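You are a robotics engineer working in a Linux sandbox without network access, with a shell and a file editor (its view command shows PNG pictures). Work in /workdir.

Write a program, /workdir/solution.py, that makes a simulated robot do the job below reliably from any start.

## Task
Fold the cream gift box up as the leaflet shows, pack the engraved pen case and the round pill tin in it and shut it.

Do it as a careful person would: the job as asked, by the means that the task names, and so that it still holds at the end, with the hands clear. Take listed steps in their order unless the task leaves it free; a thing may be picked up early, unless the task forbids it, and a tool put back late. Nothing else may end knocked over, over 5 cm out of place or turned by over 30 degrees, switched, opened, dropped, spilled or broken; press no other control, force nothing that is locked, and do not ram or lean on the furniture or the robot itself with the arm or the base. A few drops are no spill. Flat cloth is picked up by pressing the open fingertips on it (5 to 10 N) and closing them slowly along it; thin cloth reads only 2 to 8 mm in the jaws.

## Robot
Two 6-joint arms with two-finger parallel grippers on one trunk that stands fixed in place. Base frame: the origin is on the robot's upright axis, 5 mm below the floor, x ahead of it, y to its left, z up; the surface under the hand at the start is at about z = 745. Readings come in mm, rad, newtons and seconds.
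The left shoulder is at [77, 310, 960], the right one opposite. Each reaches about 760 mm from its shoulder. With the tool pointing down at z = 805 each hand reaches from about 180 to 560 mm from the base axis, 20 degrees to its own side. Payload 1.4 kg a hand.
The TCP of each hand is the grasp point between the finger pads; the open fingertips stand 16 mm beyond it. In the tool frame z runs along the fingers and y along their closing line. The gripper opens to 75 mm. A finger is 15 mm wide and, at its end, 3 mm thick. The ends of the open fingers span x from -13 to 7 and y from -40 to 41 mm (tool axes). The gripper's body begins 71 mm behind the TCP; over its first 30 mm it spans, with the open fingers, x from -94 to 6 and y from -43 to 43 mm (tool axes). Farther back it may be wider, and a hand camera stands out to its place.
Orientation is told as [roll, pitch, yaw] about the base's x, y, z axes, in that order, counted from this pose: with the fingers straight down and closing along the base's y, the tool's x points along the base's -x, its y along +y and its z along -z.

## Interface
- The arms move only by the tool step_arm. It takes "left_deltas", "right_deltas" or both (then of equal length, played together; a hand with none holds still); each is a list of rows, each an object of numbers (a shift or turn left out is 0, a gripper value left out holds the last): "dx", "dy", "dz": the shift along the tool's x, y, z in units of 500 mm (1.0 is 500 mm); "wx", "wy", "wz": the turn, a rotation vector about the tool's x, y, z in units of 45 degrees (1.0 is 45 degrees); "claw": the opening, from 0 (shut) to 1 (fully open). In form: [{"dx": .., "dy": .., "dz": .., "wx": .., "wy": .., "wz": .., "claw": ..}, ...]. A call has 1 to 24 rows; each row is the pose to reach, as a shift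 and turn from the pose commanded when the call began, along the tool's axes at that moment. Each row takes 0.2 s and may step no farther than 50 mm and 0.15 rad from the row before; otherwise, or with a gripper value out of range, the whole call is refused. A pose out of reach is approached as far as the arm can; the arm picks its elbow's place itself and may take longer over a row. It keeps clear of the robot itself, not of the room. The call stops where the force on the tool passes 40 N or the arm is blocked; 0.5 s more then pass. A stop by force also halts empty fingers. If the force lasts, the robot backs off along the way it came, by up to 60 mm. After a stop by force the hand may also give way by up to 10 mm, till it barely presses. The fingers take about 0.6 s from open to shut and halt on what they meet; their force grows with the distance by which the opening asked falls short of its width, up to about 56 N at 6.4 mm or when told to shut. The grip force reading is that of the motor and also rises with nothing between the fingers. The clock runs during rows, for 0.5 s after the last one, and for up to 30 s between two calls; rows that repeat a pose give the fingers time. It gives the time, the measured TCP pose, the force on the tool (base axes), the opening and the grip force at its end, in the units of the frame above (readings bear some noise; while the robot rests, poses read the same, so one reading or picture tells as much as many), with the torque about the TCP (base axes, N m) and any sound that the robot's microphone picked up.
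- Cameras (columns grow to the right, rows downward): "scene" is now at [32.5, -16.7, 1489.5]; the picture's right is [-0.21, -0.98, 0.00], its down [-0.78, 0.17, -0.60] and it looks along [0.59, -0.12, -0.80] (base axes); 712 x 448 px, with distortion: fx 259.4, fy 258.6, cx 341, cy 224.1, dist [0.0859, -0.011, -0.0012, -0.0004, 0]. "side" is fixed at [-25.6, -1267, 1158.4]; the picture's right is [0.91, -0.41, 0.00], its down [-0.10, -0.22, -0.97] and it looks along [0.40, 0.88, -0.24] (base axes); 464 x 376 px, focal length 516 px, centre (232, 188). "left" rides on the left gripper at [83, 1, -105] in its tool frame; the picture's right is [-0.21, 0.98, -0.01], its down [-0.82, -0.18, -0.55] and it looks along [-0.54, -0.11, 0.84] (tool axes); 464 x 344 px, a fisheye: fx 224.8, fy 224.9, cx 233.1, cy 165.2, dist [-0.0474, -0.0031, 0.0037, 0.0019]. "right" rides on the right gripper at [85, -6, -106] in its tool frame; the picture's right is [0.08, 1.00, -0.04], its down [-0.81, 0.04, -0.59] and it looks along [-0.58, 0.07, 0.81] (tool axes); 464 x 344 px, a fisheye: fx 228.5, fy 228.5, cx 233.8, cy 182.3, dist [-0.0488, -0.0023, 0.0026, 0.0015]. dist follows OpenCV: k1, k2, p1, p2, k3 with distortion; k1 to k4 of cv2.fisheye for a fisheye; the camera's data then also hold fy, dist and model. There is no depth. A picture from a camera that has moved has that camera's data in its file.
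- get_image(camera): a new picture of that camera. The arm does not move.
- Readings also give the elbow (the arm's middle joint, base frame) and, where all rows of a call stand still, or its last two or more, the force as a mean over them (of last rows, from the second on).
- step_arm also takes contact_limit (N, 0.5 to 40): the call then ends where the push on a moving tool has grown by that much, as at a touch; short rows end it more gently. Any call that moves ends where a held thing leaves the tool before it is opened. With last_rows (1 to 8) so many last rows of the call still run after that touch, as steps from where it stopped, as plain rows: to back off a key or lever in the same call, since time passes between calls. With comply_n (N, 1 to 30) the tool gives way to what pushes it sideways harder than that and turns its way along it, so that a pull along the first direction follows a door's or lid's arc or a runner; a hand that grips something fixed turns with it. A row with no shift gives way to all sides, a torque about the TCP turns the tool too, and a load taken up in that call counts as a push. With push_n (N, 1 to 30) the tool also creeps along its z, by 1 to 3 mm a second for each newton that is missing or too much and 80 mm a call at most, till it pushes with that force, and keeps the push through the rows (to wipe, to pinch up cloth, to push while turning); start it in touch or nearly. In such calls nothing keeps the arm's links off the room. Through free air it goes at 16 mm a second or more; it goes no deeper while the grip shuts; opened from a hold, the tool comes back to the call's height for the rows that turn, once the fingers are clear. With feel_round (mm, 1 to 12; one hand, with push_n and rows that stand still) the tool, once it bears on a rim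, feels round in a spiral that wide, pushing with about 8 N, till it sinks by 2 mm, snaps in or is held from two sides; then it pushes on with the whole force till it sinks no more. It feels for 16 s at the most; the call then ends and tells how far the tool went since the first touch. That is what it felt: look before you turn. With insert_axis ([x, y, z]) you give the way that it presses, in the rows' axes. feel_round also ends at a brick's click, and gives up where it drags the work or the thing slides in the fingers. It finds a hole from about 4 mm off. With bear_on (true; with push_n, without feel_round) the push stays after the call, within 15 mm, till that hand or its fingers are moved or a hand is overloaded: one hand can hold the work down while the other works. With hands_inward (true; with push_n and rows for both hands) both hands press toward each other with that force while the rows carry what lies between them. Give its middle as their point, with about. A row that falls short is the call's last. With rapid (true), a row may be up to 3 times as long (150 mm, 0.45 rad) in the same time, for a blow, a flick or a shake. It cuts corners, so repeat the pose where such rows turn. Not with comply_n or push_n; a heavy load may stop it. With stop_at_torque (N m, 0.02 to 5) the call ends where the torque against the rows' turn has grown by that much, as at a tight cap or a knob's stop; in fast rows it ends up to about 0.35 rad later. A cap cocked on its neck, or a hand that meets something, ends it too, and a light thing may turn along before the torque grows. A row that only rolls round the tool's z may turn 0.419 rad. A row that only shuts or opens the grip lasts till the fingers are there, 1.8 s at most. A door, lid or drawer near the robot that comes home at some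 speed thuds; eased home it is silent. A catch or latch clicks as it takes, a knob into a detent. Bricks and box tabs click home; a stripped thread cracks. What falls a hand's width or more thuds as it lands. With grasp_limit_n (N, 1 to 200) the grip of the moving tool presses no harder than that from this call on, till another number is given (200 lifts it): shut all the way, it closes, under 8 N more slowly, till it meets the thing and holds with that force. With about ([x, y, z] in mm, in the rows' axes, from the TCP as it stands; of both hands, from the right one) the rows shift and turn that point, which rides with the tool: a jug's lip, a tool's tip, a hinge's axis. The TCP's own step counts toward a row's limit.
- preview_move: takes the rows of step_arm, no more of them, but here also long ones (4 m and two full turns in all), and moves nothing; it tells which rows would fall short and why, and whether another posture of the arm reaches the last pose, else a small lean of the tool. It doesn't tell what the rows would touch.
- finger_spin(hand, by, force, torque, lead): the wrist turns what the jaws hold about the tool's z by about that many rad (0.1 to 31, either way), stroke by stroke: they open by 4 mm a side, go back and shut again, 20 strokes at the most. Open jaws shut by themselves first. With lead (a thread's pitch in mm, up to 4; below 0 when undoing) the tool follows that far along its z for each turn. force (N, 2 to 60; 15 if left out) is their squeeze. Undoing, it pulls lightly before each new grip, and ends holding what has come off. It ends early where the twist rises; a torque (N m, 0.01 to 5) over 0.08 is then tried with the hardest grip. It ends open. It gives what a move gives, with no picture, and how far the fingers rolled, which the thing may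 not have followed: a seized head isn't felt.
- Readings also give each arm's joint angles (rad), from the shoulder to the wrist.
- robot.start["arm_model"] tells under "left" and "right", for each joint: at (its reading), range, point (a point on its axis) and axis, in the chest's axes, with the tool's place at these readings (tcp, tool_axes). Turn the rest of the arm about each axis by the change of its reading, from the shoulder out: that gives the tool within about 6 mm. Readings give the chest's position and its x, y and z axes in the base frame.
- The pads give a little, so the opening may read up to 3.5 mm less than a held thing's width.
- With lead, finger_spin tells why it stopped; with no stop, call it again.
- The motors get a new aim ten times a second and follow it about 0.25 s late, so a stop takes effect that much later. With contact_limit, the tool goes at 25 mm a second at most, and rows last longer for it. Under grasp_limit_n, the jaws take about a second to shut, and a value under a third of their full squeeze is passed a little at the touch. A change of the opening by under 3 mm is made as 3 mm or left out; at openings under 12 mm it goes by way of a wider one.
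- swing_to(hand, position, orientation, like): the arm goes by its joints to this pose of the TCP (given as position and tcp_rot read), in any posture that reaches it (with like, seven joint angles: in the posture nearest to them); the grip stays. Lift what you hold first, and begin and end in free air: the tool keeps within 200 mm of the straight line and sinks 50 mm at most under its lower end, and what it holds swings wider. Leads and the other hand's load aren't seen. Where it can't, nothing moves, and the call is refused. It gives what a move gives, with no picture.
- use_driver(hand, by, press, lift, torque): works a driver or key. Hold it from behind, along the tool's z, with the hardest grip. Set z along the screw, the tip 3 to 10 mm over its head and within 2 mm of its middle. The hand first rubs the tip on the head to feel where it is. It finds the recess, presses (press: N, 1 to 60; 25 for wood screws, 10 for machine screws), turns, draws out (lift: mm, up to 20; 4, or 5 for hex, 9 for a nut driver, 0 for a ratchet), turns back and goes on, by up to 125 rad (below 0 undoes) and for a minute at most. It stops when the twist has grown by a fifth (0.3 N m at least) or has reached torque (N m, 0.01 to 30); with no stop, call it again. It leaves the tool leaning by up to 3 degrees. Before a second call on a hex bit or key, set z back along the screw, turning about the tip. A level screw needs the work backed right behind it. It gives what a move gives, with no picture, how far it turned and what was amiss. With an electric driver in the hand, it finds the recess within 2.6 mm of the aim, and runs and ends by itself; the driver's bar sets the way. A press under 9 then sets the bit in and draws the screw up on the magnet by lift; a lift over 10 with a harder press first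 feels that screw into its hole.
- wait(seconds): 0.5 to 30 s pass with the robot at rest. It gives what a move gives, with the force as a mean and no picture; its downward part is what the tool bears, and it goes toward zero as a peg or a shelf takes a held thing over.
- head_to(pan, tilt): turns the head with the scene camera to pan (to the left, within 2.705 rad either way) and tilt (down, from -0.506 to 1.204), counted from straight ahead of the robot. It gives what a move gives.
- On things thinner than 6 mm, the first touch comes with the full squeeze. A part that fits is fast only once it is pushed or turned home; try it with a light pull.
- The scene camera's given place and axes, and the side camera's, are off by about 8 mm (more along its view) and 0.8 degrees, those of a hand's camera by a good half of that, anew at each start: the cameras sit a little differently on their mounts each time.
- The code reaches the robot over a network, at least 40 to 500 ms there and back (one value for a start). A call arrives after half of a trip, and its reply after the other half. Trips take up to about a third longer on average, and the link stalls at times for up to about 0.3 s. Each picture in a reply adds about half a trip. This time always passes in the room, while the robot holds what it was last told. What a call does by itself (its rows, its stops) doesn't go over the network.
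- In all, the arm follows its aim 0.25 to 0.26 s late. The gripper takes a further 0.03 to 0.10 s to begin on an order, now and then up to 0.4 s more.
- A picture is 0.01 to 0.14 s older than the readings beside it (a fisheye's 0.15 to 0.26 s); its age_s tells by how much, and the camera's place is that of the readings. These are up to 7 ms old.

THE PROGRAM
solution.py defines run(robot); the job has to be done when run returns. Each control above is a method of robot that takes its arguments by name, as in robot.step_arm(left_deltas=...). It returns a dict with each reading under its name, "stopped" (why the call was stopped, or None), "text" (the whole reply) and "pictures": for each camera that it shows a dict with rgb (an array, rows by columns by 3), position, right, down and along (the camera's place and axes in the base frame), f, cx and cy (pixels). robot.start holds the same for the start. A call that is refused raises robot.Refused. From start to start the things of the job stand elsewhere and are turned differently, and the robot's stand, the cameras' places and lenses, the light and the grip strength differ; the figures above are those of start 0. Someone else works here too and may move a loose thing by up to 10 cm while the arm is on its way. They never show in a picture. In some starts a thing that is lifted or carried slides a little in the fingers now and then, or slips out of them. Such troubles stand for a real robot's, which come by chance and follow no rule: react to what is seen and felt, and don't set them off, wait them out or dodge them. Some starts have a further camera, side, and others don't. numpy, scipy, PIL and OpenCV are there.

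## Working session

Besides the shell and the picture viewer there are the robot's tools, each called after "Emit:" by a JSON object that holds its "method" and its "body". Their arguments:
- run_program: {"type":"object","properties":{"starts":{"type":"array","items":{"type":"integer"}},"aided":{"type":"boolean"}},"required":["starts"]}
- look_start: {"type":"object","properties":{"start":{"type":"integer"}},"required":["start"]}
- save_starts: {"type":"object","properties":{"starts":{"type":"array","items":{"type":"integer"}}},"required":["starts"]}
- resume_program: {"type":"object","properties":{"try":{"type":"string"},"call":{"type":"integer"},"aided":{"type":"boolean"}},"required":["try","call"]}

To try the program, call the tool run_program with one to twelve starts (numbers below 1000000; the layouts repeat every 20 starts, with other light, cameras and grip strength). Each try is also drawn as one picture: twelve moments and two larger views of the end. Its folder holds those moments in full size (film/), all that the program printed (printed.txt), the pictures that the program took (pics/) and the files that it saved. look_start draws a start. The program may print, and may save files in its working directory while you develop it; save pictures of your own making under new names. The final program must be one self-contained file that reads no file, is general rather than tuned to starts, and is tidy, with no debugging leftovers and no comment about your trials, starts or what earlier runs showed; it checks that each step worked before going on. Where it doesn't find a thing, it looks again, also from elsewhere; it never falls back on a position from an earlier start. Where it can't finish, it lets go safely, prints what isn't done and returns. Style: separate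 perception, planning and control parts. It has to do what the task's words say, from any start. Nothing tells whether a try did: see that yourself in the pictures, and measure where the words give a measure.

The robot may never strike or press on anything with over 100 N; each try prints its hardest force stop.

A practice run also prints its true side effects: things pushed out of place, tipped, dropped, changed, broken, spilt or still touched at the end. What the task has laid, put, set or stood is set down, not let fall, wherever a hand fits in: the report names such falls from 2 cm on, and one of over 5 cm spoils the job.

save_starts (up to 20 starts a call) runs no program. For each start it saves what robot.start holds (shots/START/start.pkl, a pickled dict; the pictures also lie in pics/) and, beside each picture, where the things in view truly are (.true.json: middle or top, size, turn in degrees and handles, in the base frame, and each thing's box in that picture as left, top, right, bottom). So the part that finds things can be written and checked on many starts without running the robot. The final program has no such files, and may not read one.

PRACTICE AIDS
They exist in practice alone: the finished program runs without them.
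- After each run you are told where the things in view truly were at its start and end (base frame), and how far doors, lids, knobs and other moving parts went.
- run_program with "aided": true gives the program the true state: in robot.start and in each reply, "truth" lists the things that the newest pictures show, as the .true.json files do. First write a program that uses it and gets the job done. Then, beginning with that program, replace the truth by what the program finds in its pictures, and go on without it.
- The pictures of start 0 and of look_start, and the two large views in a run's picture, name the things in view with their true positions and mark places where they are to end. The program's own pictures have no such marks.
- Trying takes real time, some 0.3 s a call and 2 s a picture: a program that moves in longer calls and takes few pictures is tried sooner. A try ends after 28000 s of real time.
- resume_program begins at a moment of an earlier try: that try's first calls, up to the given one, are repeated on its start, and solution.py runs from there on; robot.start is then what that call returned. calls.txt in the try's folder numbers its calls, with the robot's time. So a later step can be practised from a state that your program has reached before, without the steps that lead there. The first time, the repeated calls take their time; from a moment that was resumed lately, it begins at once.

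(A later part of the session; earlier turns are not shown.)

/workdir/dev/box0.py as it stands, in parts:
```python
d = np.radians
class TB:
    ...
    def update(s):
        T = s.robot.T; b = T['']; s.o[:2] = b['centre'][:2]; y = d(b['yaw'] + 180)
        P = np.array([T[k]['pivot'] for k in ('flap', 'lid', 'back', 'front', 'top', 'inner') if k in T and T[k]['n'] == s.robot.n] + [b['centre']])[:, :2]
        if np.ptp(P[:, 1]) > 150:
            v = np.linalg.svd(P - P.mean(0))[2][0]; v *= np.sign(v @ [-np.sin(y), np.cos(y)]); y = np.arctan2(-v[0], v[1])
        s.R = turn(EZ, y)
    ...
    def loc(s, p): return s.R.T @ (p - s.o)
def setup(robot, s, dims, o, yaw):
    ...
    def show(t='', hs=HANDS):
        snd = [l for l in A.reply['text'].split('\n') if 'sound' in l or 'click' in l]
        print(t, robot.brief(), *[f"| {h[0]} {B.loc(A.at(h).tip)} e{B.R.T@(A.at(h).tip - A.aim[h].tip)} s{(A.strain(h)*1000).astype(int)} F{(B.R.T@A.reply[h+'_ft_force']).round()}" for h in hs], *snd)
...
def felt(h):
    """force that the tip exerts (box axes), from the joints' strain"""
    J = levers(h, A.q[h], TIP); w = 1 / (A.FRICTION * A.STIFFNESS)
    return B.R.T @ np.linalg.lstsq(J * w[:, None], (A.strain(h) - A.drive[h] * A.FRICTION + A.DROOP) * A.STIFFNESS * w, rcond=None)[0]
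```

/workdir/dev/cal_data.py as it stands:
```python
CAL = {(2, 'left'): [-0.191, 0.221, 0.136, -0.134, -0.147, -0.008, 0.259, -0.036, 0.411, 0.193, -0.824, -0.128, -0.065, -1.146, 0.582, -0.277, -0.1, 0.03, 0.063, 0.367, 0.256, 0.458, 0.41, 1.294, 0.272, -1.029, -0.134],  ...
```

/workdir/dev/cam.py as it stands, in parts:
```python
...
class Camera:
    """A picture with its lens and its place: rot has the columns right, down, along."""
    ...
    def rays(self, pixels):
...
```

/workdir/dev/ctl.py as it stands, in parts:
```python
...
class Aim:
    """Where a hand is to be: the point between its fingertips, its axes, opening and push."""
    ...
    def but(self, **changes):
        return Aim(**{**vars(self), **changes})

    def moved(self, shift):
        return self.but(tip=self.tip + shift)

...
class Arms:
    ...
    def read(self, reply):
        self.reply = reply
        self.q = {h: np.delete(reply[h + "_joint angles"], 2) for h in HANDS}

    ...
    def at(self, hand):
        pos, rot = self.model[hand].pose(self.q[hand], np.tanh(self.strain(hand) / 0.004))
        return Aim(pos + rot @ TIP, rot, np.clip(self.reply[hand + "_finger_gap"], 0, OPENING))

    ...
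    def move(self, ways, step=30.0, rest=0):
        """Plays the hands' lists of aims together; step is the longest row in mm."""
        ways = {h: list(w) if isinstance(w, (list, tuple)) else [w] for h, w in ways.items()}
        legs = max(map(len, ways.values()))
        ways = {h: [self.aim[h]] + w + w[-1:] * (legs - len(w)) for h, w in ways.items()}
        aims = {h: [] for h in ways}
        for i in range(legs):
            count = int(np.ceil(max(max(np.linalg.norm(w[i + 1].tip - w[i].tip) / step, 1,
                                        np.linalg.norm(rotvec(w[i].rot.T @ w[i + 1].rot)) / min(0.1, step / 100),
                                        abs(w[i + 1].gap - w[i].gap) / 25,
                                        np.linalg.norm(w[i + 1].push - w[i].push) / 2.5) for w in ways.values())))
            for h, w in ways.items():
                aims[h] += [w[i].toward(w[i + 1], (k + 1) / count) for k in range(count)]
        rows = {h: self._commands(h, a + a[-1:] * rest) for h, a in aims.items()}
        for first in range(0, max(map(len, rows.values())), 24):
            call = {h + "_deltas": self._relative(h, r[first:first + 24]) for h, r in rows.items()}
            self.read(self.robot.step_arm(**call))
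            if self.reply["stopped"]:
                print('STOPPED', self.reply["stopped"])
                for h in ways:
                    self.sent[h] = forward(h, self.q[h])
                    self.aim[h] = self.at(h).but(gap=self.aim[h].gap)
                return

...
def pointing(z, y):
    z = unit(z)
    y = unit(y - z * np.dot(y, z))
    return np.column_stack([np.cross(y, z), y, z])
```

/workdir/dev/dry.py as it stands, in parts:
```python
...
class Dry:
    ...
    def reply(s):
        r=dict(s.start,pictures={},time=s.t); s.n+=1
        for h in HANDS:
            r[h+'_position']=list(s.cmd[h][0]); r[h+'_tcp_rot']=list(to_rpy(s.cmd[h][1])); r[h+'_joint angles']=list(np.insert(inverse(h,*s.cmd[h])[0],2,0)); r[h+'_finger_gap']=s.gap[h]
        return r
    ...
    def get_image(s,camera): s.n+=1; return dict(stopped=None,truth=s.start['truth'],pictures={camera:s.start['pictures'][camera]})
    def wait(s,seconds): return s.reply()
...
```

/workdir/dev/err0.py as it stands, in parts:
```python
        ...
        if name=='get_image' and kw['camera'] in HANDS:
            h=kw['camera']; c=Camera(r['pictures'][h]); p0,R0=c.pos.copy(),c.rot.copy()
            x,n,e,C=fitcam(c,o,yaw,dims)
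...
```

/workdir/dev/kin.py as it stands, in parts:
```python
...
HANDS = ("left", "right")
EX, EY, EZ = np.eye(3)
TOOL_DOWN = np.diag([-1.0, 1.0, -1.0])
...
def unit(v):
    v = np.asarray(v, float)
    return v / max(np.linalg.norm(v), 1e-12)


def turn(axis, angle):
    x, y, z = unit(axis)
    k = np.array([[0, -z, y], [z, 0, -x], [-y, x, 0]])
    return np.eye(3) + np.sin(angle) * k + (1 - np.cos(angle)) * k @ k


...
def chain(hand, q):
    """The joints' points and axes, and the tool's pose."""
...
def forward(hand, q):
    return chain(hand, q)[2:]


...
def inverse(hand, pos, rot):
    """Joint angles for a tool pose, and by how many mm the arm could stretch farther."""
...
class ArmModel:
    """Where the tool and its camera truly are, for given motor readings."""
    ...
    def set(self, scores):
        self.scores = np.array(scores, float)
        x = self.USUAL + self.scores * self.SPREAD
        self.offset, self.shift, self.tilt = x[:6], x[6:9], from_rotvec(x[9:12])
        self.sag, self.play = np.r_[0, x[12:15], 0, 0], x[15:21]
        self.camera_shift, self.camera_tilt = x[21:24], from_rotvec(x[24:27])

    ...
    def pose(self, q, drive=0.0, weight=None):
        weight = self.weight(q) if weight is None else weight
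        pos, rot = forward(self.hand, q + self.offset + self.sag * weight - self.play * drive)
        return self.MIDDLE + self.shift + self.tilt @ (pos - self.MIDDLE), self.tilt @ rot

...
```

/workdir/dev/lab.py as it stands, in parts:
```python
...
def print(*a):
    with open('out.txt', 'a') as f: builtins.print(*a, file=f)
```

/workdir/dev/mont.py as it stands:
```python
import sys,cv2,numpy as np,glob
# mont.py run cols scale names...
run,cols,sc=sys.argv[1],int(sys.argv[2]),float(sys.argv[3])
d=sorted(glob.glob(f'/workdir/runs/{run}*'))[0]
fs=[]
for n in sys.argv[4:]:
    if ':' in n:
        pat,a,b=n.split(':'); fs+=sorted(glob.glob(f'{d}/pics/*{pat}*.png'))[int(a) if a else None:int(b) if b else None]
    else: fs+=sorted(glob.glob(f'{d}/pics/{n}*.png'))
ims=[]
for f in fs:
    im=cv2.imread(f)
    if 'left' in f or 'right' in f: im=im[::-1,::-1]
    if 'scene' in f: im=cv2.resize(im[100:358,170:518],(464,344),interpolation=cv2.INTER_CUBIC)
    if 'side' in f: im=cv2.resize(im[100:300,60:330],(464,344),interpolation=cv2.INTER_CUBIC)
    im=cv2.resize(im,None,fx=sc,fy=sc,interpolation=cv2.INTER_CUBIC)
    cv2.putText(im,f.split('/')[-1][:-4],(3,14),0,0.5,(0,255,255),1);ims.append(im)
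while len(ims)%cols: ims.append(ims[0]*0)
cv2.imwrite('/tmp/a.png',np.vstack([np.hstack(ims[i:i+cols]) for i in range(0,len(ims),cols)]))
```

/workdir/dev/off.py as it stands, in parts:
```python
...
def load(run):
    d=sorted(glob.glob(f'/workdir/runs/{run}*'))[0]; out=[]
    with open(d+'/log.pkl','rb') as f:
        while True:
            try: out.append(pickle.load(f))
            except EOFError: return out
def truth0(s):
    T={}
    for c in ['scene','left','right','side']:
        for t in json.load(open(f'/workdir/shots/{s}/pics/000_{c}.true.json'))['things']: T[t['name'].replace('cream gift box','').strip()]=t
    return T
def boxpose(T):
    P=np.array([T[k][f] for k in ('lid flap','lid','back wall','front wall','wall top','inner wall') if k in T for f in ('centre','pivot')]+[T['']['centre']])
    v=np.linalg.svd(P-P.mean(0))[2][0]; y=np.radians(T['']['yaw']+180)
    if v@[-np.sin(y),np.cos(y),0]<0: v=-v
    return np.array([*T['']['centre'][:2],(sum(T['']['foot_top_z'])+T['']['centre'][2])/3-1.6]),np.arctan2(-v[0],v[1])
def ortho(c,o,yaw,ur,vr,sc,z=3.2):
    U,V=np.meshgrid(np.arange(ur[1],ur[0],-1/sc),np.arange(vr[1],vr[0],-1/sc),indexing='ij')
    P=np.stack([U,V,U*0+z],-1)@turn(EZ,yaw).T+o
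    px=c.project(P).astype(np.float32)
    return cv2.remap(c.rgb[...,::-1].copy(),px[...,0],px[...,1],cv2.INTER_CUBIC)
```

Emit:
{"method": "run_program", "body": {"starts": [2], "aided": true}}

```text
start 2: the program ran to its end; ended at 114 s after 57 calls; force stops 0; side effects: gift box lid is still touched; picture: runs/012_start2/film.png
truly, at the start (base frame, mm): cream gift box middle [381.0, 112.0, 740.0], turned -168.0 degrees; engraved pen case middle [459.0, -290.0, 749.0], turned 173.0 degrees; cream gift box inside top [381.0, 110.0, 742.0], turned -168.0 degrees; round pill tin middle [393.0, 386.0, 748.0], turned 4.0 degrees; cream gift box wall top middle [354.0, 241.0, 740.0], turned to -0.0 degrees (shut 90.0, open 0.0); cream gift box front wall middle [360.0, 215.0, 740.0], turned to -0.0 degrees (shut 90.0, open 0.0); cream gift box inner wall middle [349.0, 267.0, 740.0], turned to 0.0 degrees (shut 90.0, open 0.0); cream gift box left front ear middle [478.0, 242.0, 740.0], turned to -0.0 degrees (shut 90.0, open 0.0); cream gift box right front ear middle [240.0, 193.0, 740.0], turned to -0.0 degrees (shut 90.0, open 0.0); cream gift box left side middle [500.0, 136.0, 740.0], turned to 0.0 degrees (shut 90.0, open 0.0); cream gift box right side middle [262.0, 88.0, 740.0], turned to 0.0 degrees (shut 90.0, open 0.0); cream gift box back wall middle [402.0, 9.0, 740.0], turned to -0.0 degrees (shut 90.0, open 0.0); cream gift box left back ear middle [521.0, 34.0, 740.0], turned to 0.0 degrees (shut 90.0, open 0.0); cream gift box right back ear middle [283.0, -15.0, 740.0], turned to 0.0 degrees (shut 90.0, open 0.0); cream gift box lid flap middle [441.0, -182.0, 740.0], turned to 0.0 degrees (shut 90.0, open 0.0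); cream gift box lid middle [422.0, -89.0, 740.0], turned to 0.0 degrees (shut 90.0, open 0.0)
truly, at the end (base frame, mm): cream gift box middle [381.0, 112.0, 740.0], turned -168.0 degrees; engraved pen case middle [459.0, -290.0, 749.0], turned 173.0 degrees; cream gift box inside top [381.0, 110.0, 742.0], turned -168.0 degrees; round pill tin middle [393.0, 386.0, 748.0], turned 4.0 degrees; cream gift box back wall middle [402.0, 9.0, 740.0], turned to -0.0 degrees (shut 90.0, open 0.0); cream gift box lid middle [422.0, -89.0, 740.0], turned to 0.0 degrees (shut 90.0, open 0.0); cream gift box lid flap middle [441.0, -182.0, 740.0], turned to -0.0 degrees (shut 90.0, open 0.0); cream gift box left lid wing middle [532.0, -69.0, 740.0], turned to 0.1 degrees (shut 90.0, open 0.0); cream gift box right back ear middle [283.0, -15.0, 740.0], turned to -0.0 degrees (shut 90.0, open 0.0); cream gift box right lid wing middle [313.0, -114.0, 740.0], turned to 0.1 degrees (shut 90.0, open 0.0); cream gift box left back ear middle [521.0, 34.0, 740.0], turned to 0.0 degrees (shut 90.0, open 0.0); cream gift box right side middle [262.0, 88.0, 740.0], turned to 0.0 degrees (shut 90.0, open 0.0); cream gift box left side middle [500.0, 136.0, 740.0], turned to -0.0 degrees (shut 90.0, open 0.0); cream gift box front wall middle [360.0, 215.0, 740.0], turned to 0.0 degrees (shut 90.0, open 0.0); cream gift box leaflet middle [735.0, -84.0, 871.0], turned -84.0 degrees; cream gift box wall top middle [354.0, 241.0, 740.0], turned to 0.0 degrees (shut 90.0, open 0.0)
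truly, parts that move: cream gift box wall top turns from 90 (shut) to 0 (open) degrees: -0 at the start, -0 to -0 on the way, 0 at the end; cream gift box front wall turns from 90 (shut) to 0 (open) degrees: -0 at the start, -0 to -0 on the way, 0 at the end; cream gift box inner wall turns from 90 (shut) to 0 (open) degrees: 0 at the start, 0 to 0 on the way, 0 at the end; cream gift box left front ear turns from 90 (shut) to 0 (open) degrees: -0 at the start, -0 to -0 on the way, -0 at the end; cream gift box right front ear turns from 90 (shut) to 0 (open) degrees: -0 at the start, -0 to -0 on the way, 0 at the end; cream gift box left side turns from 90 (shut) to 0 (open) degrees: 0 at the start, 0 to 0 on the way, -0 at the end; cream gift box right side turns from 90 (shut) to 0 (open) degrees: 0 at the start, 0 to 0 on the way, 0 at the end; cream gift box back wall turns from 90 (shut) to 0 (open) degrees: -0 at the start, -0 to -0 on the way, -0 at the end
```

```bash
cd /workdir; bash dev/out
```

```text
== 012_start2
(2, 0, 2, 5) (2, 2, -0.7, 0.0) (12, 2, -1.3, 0.6) (22, 1, -0.8, 0.7) (32, 1, 0.8, 1.4) (42, 1, 2.1, 1.4) (13, 13, 0.6, '[2.1 -1.5]') (13, 15.2, 0.6, '[2.1 -1.3]') (13, 18.8, 0.6, '[2.2 -1.6]') (13, 22.1, 0.6, '[2.2 -1.6]')
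(2, -20, 2, 5) (2, 2, -1.3, 0.5) (12, 1, -0.9, 0.9) (22, 1, -0.2, 1.8) (32, 1, 0.4, 1.7) (42, 1, 0.2, 2.2) (2, 2.7, 3.6, '[3.2 2.5]') (15, 17.8, 1.1, '[1.2 -0.1]')
(-3, -20, 3, 9) (-3, 25, 2.1, -0.0)
(5, 20, 3, 9) (5, 5, -1, -0.0) (12, 3, -0.2, 0.8) (22, 3, 0.5, 1.1) (32, 3, 0.7, 2.2) (42, 6, -1.1, 1.7) (5, 0.2, 2.2, '[0.7 24.1]') (5, 1.8, 3.6, '[0.4 25.1]') (6, 2.4, 5.1, '[-0.2 27 ]') (5, 3.7, 6.8, '[-0.4 28 ]')
(3, 0, 5, 14) (3, 55, 2.6, 0.0)
slide 0 [-7.2 -5.7 -4.1] [-0.2 2 4 ]
slide 0 [-7.5 -8.9 -5.4] [-0 2.7 3.6]
slide 0 [-7.7 -13.5 -5.4] [0.7 3.4 1.6]
slide 3 [-7.1 -9.3 -6.1] [0.1 2.3 3.2]
slide 3 [-7 -15.5 -6.3] [0.7 3.5 1.7]
slide 3 [-6.7 -16.9 -6.6] [1.7 4.2 -0.7]
```

```bash
cd /workdir; cat > dev/e5.py <<'E'
def run(robot):
    robot = setup(robot, 2, (196, 163, 47), (381, 112, 738.6), d(11.7)); W, D, H = B.W, B.D, B.H; B.update()
    a, b = W / 2, D / 2; h = 'left'
    Rr = B.R @ pointing([0, np.sin(d(15)), -np.cos(d(15))], -EX)
    for name, u, vh, L, hold, N in (('RFe', -a - 20, b - 3, .313 * W, (-a - 5, -60), 4), ('front', 0, b, 2 * H + 6, (0, -60), 6)):
        def F(ang, r, tilt, push=(0, 0, 0), gap=60):
            R = B.R @ turn(EX, -d(tilt)) @ TOOL_DOWN
            return Aim(B.p(u, vh + r * np.cos(d(ang)), r * np.sin(d(ang))) - R @ [0, gap / 2, 0], R, gap, B.R @ push)
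        A.move(dict(left=F(20, L + 15, 25), right=Aim(B.p(*hold, 30), Rr, 60)))
        robot.get_image(camera='left')
        A.move(dict(right=[Aim(B.p(*hold, 3), Rr, 60), Aim(B.p(*hold, 3), Rr, 60, [0, 0, -15])], left=F(0, L + 8, 20)), step=5)
        A.move(dict(left=F(0, L, 20, (0, -N, -1))), step=3); show(name, [h]); out = []
        for ang in (3, 6, 10, 15, 20, 26, 33, 40):
            A.move(dict(left=F(ang, L, 20 + ang / 2, (0, -N * min(1, (45 - ang) / 20), 1))), step=3)
            p = B.loc(A.at(h).tip + A.at(h).rot @ [0, 30, 0]) - [u, vh, 0]; out.append(f"{ang}: r{np.hypot(*p[1:]):.0f} z{p[2]:.0f} {robot.T[name]['now']} {felt(h)[1:]};")
        print(*out); prev = 40
        if robot.T[name]['now'] > 10:
            for top in (40, 65, 90, 115):
                rr = L - 20 if name == 'RFe' else 70
                A.move(dict(left=[F(x, rr, 45, gap=75) for x in np.linspace(prev, top, 8)]), step=6); show(('arc', top, str(felt(h))), [])
                if top == 90: robot.get_image(camera='right'); robot.get_image(camera='left')
                prev = 8
                A.move(dict(left=[F(x, rr, 45, gap=75) for x in np.linspace(top, prev, 8)]), step=10); show('back', [])
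            robot.wait(seconds=20); show('wait', [])
        A.move(dict(left=[F(8, L + 20, 40), F(45, L + 60, 25)], right=A.aim['right'].but(push=[0, 0, 0]).moved([0, 0, 30]))); B.update(); show('off', [])
    robot.get_image(camera='scene')
E
bash dev/mk e5; python3 dev/dry.py 2
```

```text
dry ok 27 calls 42 s
```

Emit:
{"method": "run_program", "body": {"starts": [2], "aided": true}}

```text
start 2: the program ran to its end; ended at 47 s after 27 calls; force stops 0; side effects: none; picture: runs/013_start2/film.png
truly, at the start (base frame, mm): cream gift box middle [381.0, 112.0, 740.0], turned -168.0 degrees; engraved pen case middle [459.0, -290.0, 749.0], turned 173.0 degrees; cream gift box inside top [381.0, 110.0, 742.0], turned -168.0 degrees; round pill tin middle [393.0, 386.0, 748.0], turned 4.0 degrees; cream gift box wall top middle [354.0, 241.0, 740.0], turned to -0.0 degrees (shut 90.0, open 0.0); cream gift box front wall middle [360.0, 215.0, 740.0], turned to -0.0 degrees (shut 90.0, open 0.0); cream gift box inner wall middle [349.0, 267.0, 740.0], turned to 0.0 degrees (shut 90.0, open 0.0); cream gift box left front ear middle [478.0, 242.0, 740.0], turned to -0.0 degrees (shut 90.0, open 0.0); cream gift box right front ear middle [240.0, 193.0, 740.0], turned to -0.0 degrees (shut 90.0, open 0.0); cream gift box left side middle [500.0, 136.0, 740.0], turned to 0.0 degrees (shut 90.0, open 0.0); cream gift box right side middle [262.0, 88.0, 740.0], turned to 0.0 degrees (shut 90.0, open 0.0); cream gift box back wall middle [402.0, 9.0, 740.0], turned to -0.0 degrees (shut 90.0, open 0.0); cream gift box left back ear middle [521.0, 34.0, 740.0], turned to 0.0 degrees (shut 90.0, open 0.0); cream gift box right back ear middle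 [283.0, -15.0, 740.0], turned to 0.0 degrees (shut 90.0, open 0.0); cream gift box lid flap middle [441.0, -182.0, 740.0], turned to 0.0 degrees (shut 90.0, open 0.0); cream gift box lid middle [422.0, -89.0, 740.0], turned to 0.0 degrees (shut 90.0, open 0.0)
truly, at the end (base frame, mm): cream gift box middle [381.0, 112.0, 740.0], turned -168.0 degrees; engraved pen case middle [459.0, -290.0, 749.0], turned 173.0 degrees; cream gift box inside top [381.0, 110.0, 742.0], turned -168.0 degrees; round pill tin middle [393.0, 386.0, 748.0], turned 4.0 degrees; cream gift box right front ear middle [240.0, 193.0, 740.0], turned to -0.0 degrees (shut 90.0, open 0.0); cream gift box inner wall middle [349.0, 267.0, 740.0], turned to 0.0 degrees (shut 90.0, open 0.0); cream gift box wall top middle [354.0, 241.0, 740.0], turned to -0.0 degrees (shut 90.0, open 0.0); cream gift box front wall middle [360.0, 215.0, 740.0], turned to -0.0 degrees (shut 90.0, open 0.0); cream gift box right side middle [262.0, 88.0, 740.0], turned to 0.0 degrees (shut 90.0, open 0.0); cream gift box back wall middle [402.0, 9.0, 740.0], turned to -0.0 degrees (shut 90.0, open 0.0); cream gift box right back ear middle [283.0, -15.0, 740.0], turned to 0.0 degrees (shut 90.0, open 0.0); cream gift box lid middle [422.0, -89.0, 740.0], turned to 0.0 degrees (shut 90.0, open 0.0); cream gift box right lid wing middle [313.0, -114.0, 740.0], turned to 0.0 degrees (shut 90.0, open 0.0); cream gift box left side middle [500.0, 136.0, 740.0], turned to 0.0 degrees (shut 90.0, open 0.0); cream gift box left back ear middle [521.0, 34.0, 740.0], turned to 0.0 degrees (shut 90.0, open 0.0); cream gift box left front ear middle [478.0, 242.0, 740.0], turned to -0.0 degrees (shut 90.0, open 0.0)
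truly, parts that move: cream gift box wall top turns from 90 (shut) to 0 (open) degrees: -0 at the start, -0 to -0 on the way, -0 at the end; cream gift box front wall turns from 90 (shut) to 0 (open) degrees: -0 at the start, -0 to -0 on the way, -0 at the end; cream gift box inner wall turns from 90 (shut) to 0 (open) degrees: 0 at the start, 0 to 0 on the way, 0 at the end; cream gift box left front ear turns from 90 (shut) to 0 (open) degrees: -0 at the start, -0 to -0 on the way, -0 at the end; cream gift box right front ear turns from 90 (shut) to 0 (open) degrees: -0 at the start, -0 to -0 on the way, -0 at the end; cream gift box left side turns from 90 (shut) to 0 (open) degrees: 0 at the start, 0 to 0 on the way, 0 at the end; cream gift box right side turns from 90 (shut) to 0 (open) degrees: 0 at the start, 0 to 0 on the way, 0 at the end; cream gift box back wall turns from 90 (shut) to 0 (open) degrees: -0 at the start, -0 to -0 on the way, -0 at the end
```

```bash
cd /workdir; bash dev/out
```

```text
== 013_start2
RFe #4 box [381, 112, 740] -168 t0 | l [-117.9 104.2 16.3] e[0.1 -7.4 6 ] s[13 24 -13 -22 -1 17] F[-0 3 0]
3: r50 z14 -0 [-6.5 -10.6]; 6: r51 z17 -0 [-7.2 -11.3]; 10: r53 z22 -0 [-8.1 -12 ]; 15: r55 z27 -0 [-8.7 -11.6]; 20: r56 z32 -0 [-9.6 -12.2]; 26: r59 z38 -0 [-7.5 -8.6]; 33: r63 z43 -0 [-10.9 -11.9]; 40: r65 z47 -0 [-10.4 -10.6];
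off #13 box [381, 112, 740] -168 t0 
front #17 box [381, 112, 740] -168 t0 | l [-116.9 105.7 56 ] e[-116.9 -47.7 45.7] s[74 315 -508 202 372 62] F[2 1 -3]
3: r70 z51 -0 [-22.5 -39 ]; 6: r76 z58 -0 [-28.3 -42.7]; 10: r83 z66 -0 [-35.7 -47.1]; 15: r92 z75 -0 [-44.6 -52 ]; 20: r101 z85 -0 [-50.8 -54.8]; 26: r110 z94 -0 [-56.8 -56.7]; 33: r119 z101 -0 [-58.4 -56.1]; 40: r125 z107 -0 [-61.6 -55.3];
off #26 box [381, 112, 740] -168 t0 
```

```bash
cd /workdir; python3 - <<'E'
exec(open('/workdir/dev/off.py').read())
seen=0
for run in ('013','012'):
  for n,name,kw,r,st in load(run):
    ex=[l for l in r['text'].split('\n') if not l.startswith(('left_','right_','time','chest','head','taken')) and 'joints allow' not in l]
    if ex and (n<5 or run=='012') and seen<6: print(run,n,ex); seen+=1
    if run=='013' and n in(1,4):
        for h in HANDS: print(h,chain(h,np.delete(r[h+'_joint angles'],2))[0][3:5].ravel(),r[h+'_position'])
E
python3 dev/mont.py 013 2 1 left:1:2
```

```text
left [ 262.6  292.9 1015.7  269.7  292.7  942. ] [238.5, 215.3, 791.6]
right [ 276.5   20.  1032.4  285.1   32.8  960. ] [289.3, 36.2, 788.0]
013 3 ["left hand out of reach, approached as far as the arm can: row 6 (row 6: the arm would meet the robot's body; short by 4.0 mm and 0.017 rad)"]
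left [266.9 267.2 997.5 276.4 265.7 924.1] [243.4, 194.7, 770.7]
right [ 276.7   21.  1004.7  285.2   33.5  932.2] [289.1, 36.5, 760.8]
012 36 ['right hand out of reach, approached as far as the arm can: row 4 (row 4: joint 4 at its end (1 is at the shoulder); short by 4.0 mm and 0.035 rad)']
```

View /tmp/a.png

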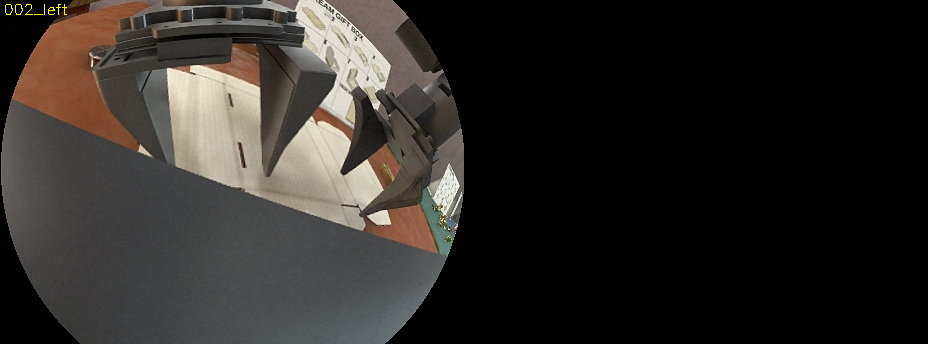

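```bash
cd /workdir; cat >> dev/off.py <<'E'
exec(open('/workdir/dev/cal_data.py').read())
def truecams(run,s):
    out=[]
    for n,name,kw,r,st in load(run):
        if 'left_position' in r: last=r
        if name=='get_image':
            h=kw['camera']; c=Camera(r['pictures'][h]); c.n=n; c.hand=h
            if h in HANDS and (s,h) in CAL:
                M=ArmModel(h);M.set(CAL[s,h]); q=np.delete(last[h+'_joint angles'],2)
                p,R=M.pose(q,np.tanh((inverse(h,*st[0][h])[0]-q)/.004)); pn,Rn=forward(h,q)
                c.pos=p+R@(Rn.T@(c.pos-pn)+M.camera_shift); c.rot=R@M.camera_tilt@Rn.T@c.rot
            out.append(c)
    return out
E
python3 - <<'E'
exec(open('/workdir/dev/off.py').read())
def line(c,px):
    r=c.rays([px])[0]; n=unit([r[2],-r[0]]); return n,n@c.pos[[0,2]]
c=truecams('013',2)[0]; l1=line(c,(463-240,343-189))
c=truecams('004',0)[0]; l2=line(c,(463-900/2,343-468/2)); l3=line(c,(463-860/2,343-560/2))
p=np.linalg.solve([l1[0],l2[0]],[l1[1],l2[1]]); print('top edge',p,'bottom',(l3[1]-l3[0][0]*p[0])/l3[0][1])
for s,px in ((2,(240+120,252+60)),(10,(240+120,210+60))):
    c=Camera(pickle.load(open(f'shots/{s}/start.pkl','rb'))['pictures']['scene']); l=line(c,px); print((l[1]-l[0][1]*p[1])/l[0][0])
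ims=[]
for s in range(20):
    c=Camera(pickle.load(open(f'shots/{s}/start.pkl','rb'))['pictures']['scene']); z=truth0(s)['']['foot_top_z'][0]
    im=ortho(c,np.array([0,0,z]),0,(100,900),(-650,650),0.24,0)
    for x in range(200,900,100):
        for y in range(-600,601,100): cv2.circle(im,(int((650-y)*.24),int((900-x)*.24)),2 if (x,y)==(400,0) else 0,(255,255,0) if x%200 else (255,0,0),-1)
    cv2.putText(im,str(s),(3,14),0,0.5,(0,255,255),1); ims.append(im)
cv2.imwrite('/tmp/a.png',np.vstack([np.hstack(ims[i:i+5]) for i in range(0,20,5)]))
E
```

```text
top edge [162.8 857.7] bottom 792.4154490761442
170.68464185336458
170.46948417851812
```

View /tmp/a.png

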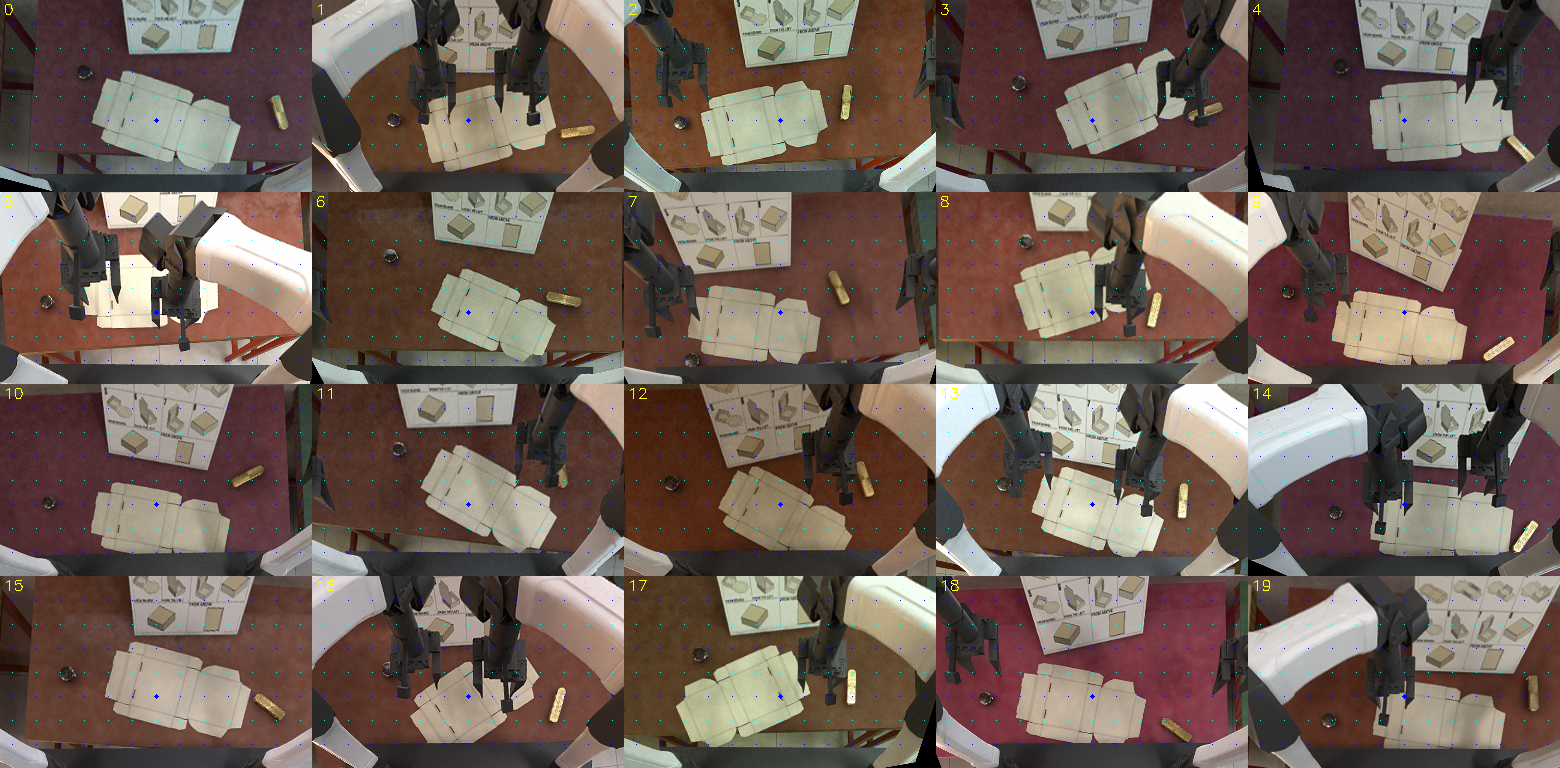

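```bash
cd /workdir; python3 - <<'E'
s=open('dev/ctl.py').read()
s=s.replace('''            if self.reply["stopped"]:
                print('STOPPED', self.reply["stopped"])
                for h in ways:
                    self.sent[h] = forward(h, self.q[h])''','''            short = [h for h in ways if h + " hand out of reach" in self.reply["text"]]
            if self.reply["stopped"] or short:
                print('STOPPED', self.reply["stopped"], [l for l in self.reply["text"].split('\\n') if 'out of reach' in l])
                for h in (ways if self.reply["stopped"] else short):
                    self.sent[h] = forward(h, self.q[h] + self.drive[h] * self.FRICTION)''')
open('dev/ctl.py','w').write(s)
s=open('dev/e5.py').read()
s=s.replace("('RFe', -a - 20, b - 3, .313 * W, (-a - 5, -60), 4)","('LFe', a + 20, b - 3, .313 * W, (a + 5, -60), 4)").replace("pointing([0, np.sin(d(15)), -np.cos(d(15))], -EX)","pointing([0, np.sin(d(25)), -np.cos(d(25))], -EX)")
open('dev/e5.py','w').write(s)
E
bash dev/mk e5; python3 dev/dry.py 2
```

```text
UNREACHABLE call 1 right ([0.67, 1.44, 0.26, 1.23, 1.19, -1.08], 0)
UNREACHABLE call 3 right ([0.67, 1.61, 0.28, 1.19, 1.24, -1.07], 0)
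UNREACHABLE call 13 right ([0.67, 1.4, 0.26, 1.23, 1.19, -1.08], 0)
dry ok 27 calls 42 s
```

Emit:
{"method": "run_program", "body": {"starts": [2], "aided": true}}

```text
start 2: the program ran to its end; ended at 54 s after 27 calls; force stops 0; side effects: none; picture: runs/014_start2/film.png
truly, at the start (base frame, mm): cream gift box middle [381.0, 112.0, 740.0], turned -168.0 degrees; engraved pen case middle [459.0, -290.0, 749.0], turned 173.0 degrees; cream gift box inside top [381.0, 110.0, 742.0], turned -168.0 degrees; round pill tin middle [393.0, 386.0, 748.0], turned 4.0 degrees; cream gift box wall top middle [354.0, 241.0, 740.0], turned to -0.0 degrees (shut 90.0, open 0.0); cream gift box front wall middle [360.0, 215.0, 740.0], turned to -0.0 degrees (shut 90.0, open 0.0); cream gift box inner wall middle [349.0, 267.0, 740.0], turned to 0.0 degrees (shut 90.0, open 0.0); cream gift box left front ear middle [478.0, 242.0, 740.0], turned to -0.0 degrees (shut 90.0, open 0.0); cream gift box right front ear middle [240.0, 193.0, 740.0], turned to -0.0 degrees (shut 90.0, open 0.0); cream gift box left side middle [500.0, 136.0, 740.0], turned to 0.0 degrees (shut 90.0, open 0.0); cream gift box right side middle [262.0, 88.0, 740.0], turned to 0.0 degrees (shut 90.0, open 0.0); cream gift box back wall middle [402.0, 9.0, 740.0], turned to -0.0 degrees (shut 90.0, open 0.0); cream gift box left back ear middle [521.0, 34.0, 740.0], turned to 0.0 degrees (shut 90.0, open 0.0); cream gift box right back ear middle [283.0, -15.0, 740.0], turned to 0.0 degrees (shut 90.0, open 0.0); cream gift box lid flap middle [441.0, -182.0, 740.0], turned to 0.0 degrees (shut 90.0, open 0.0); cream gift box lid middle [422.0, -89.0, 740.0], turned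 to 0.0 degrees (shut 90.0, open 0.0)
truly, at the end (base frame, mm): cream gift box middle [380.0, 111.0, 740.0], turned -169.0 degrees; engraved pen case middle [459.0, -290.0, 749.0], turned 173.0 degrees; cream gift box inside top [380.0, 109.0, 742.0], turned -169.0 degrees; round pill tin middle [393.0, 386.0, 748.0], turned 4.0 degrees; cream gift box back wall middle [401.0, 8.0, 740.0], turned to 0.0 degrees (shut 90.0, open 0.0); cream gift box left back ear middle [520.0, 33.0, 740.0], turned to 0.0 degrees (shut 90.0, open 0.0); cream gift box right back ear middle [282.0, -16.0, 740.0], turned to 0.0 degrees (shut 90.0, open 0.0); cream gift box inner wall middle [349.0, 266.0, 742.0], turned to 0.7 degrees (shut 90.0, open 0.0); cream gift box lid middle [421.0, -90.0, 740.0], turned to 0.0 degrees (shut 90.0, open 0.0); cream gift box left side middle [499.0, 135.0, 740.0], turned to 0.0 degrees (shut 90.0, open 0.0); cream gift box wall top middle [354.0, 240.0, 741.0], turned to 1.0 degrees (shut 90.0, open 0.0); cream gift box right side middle [261.0, 87.0, 740.0], turned to 0.0 degrees (shut 90.0, open 0.0); cream gift box front wall middle [359.0, 214.0, 740.0], turned to 0.8 degrees (shut 90.0, open 0.0); cream gift box left lid wing middle [530.0, -71.0, 740.0], turned to 0.0 degrees (shut 90.0, open 0.0); cream gift box right lid wing middle [312.0, -115.0, 740.0], turned to 0.0 degrees (shut 90.0, open 0.0); cream gift box left front ear middle [478.0, 241.0, 740.0], turned to 0.0 degrees (shut 90.0, open 0.0)
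truly, parts that move: cream gift box wall top turns from 90 (shut) to 0 (open) degrees: -0 at the start, -0 to 1 on the way, 1 at the end; cream gift box front wall turns from 90 (shut) to 0 (open) degrees: -0 at the start, -0 to 0.8 on the way, 0.8 at the end; cream gift box inner wall turns from 90 (shut) to 0 (open) degrees: 0 at the start, 0 to 0.7 on the way, 0.7 at the end; cream gift box left front ear turns from 90 (shut) to 0 (open) degrees: -0 at the start, -0 to 11.8 on the way, 0 at the end; cream gift box right front ear turns from 90 (shut) to 0 (open) degrees: -0 at the start, -0 to -0 on the way, 0 at the end; cream gift box left side turns from 90 (shut) to 0 (open) degrees: 0 at the start, 0 to 0 on the way, 0 at the end; cream gift box right side turns from 90 (shut) to 0 (open) degrees: 0 at the start, 0 to 0 on the way, 0 at the end; cream gift box back wall turns from 90 (shut) to 0 (open) degrees: -0 at the start, -0 to -0 on the way, 0 at the end
```

```bash
cd /workdir; bash dev/out
```

```text
== 014_start2
LFe #4 box [381, 112, 740] -168 t0 | l [116.3 110.7 9.4] e[-1.7 -0.9 -0.9] s[23 13 -12 -14 -41 22] F[-4 6 2]
3: r61 z2 2 [-3.4 1 ]; 6: r61 z8 7.5 [-3.5 0.9]; 10: r61 z12 11.8 [-3.9 -0.3]; 15: r51 z21 0 [-1.9 -1.4]; 20: r47 z28 0 [-0.2 0.1]; 26: r49 z33 0 [0.4 0.7]; 33: r56 z38 0 [-0.4 0.1]; 40: r60 z43 0 [-0.4 0 ];
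off #13 box [381, 112, 740] -169 t0 
front #17 box [381, 112, 740] -169 t0 | l [-2.5 151.3 10.5] e[-2.5 -2 0.2] s[28 10 3 -18 -65 28] F[1 5 3]
3: r85 z10 0.8 [-2.7 -1.2]; 6: r77 z19 0.8 [-0.5 -0.8]; 10: r78 z27 0.8 [0.9 1.6]; 15: r80 z36 0.8 [0.2 0.3]; 20: r84 z45 0.8 [-0.4 -0.4]; 26: r88 z54 0.8 [-0.5 -0.3]; 33: r94 z62 0.8 [0.2 0.6]; 40: r99 z69 0.8 [0.3 0.6];
off #26 box [380, 111, 740] -169 t0 front=1 inner=1 top=1
```

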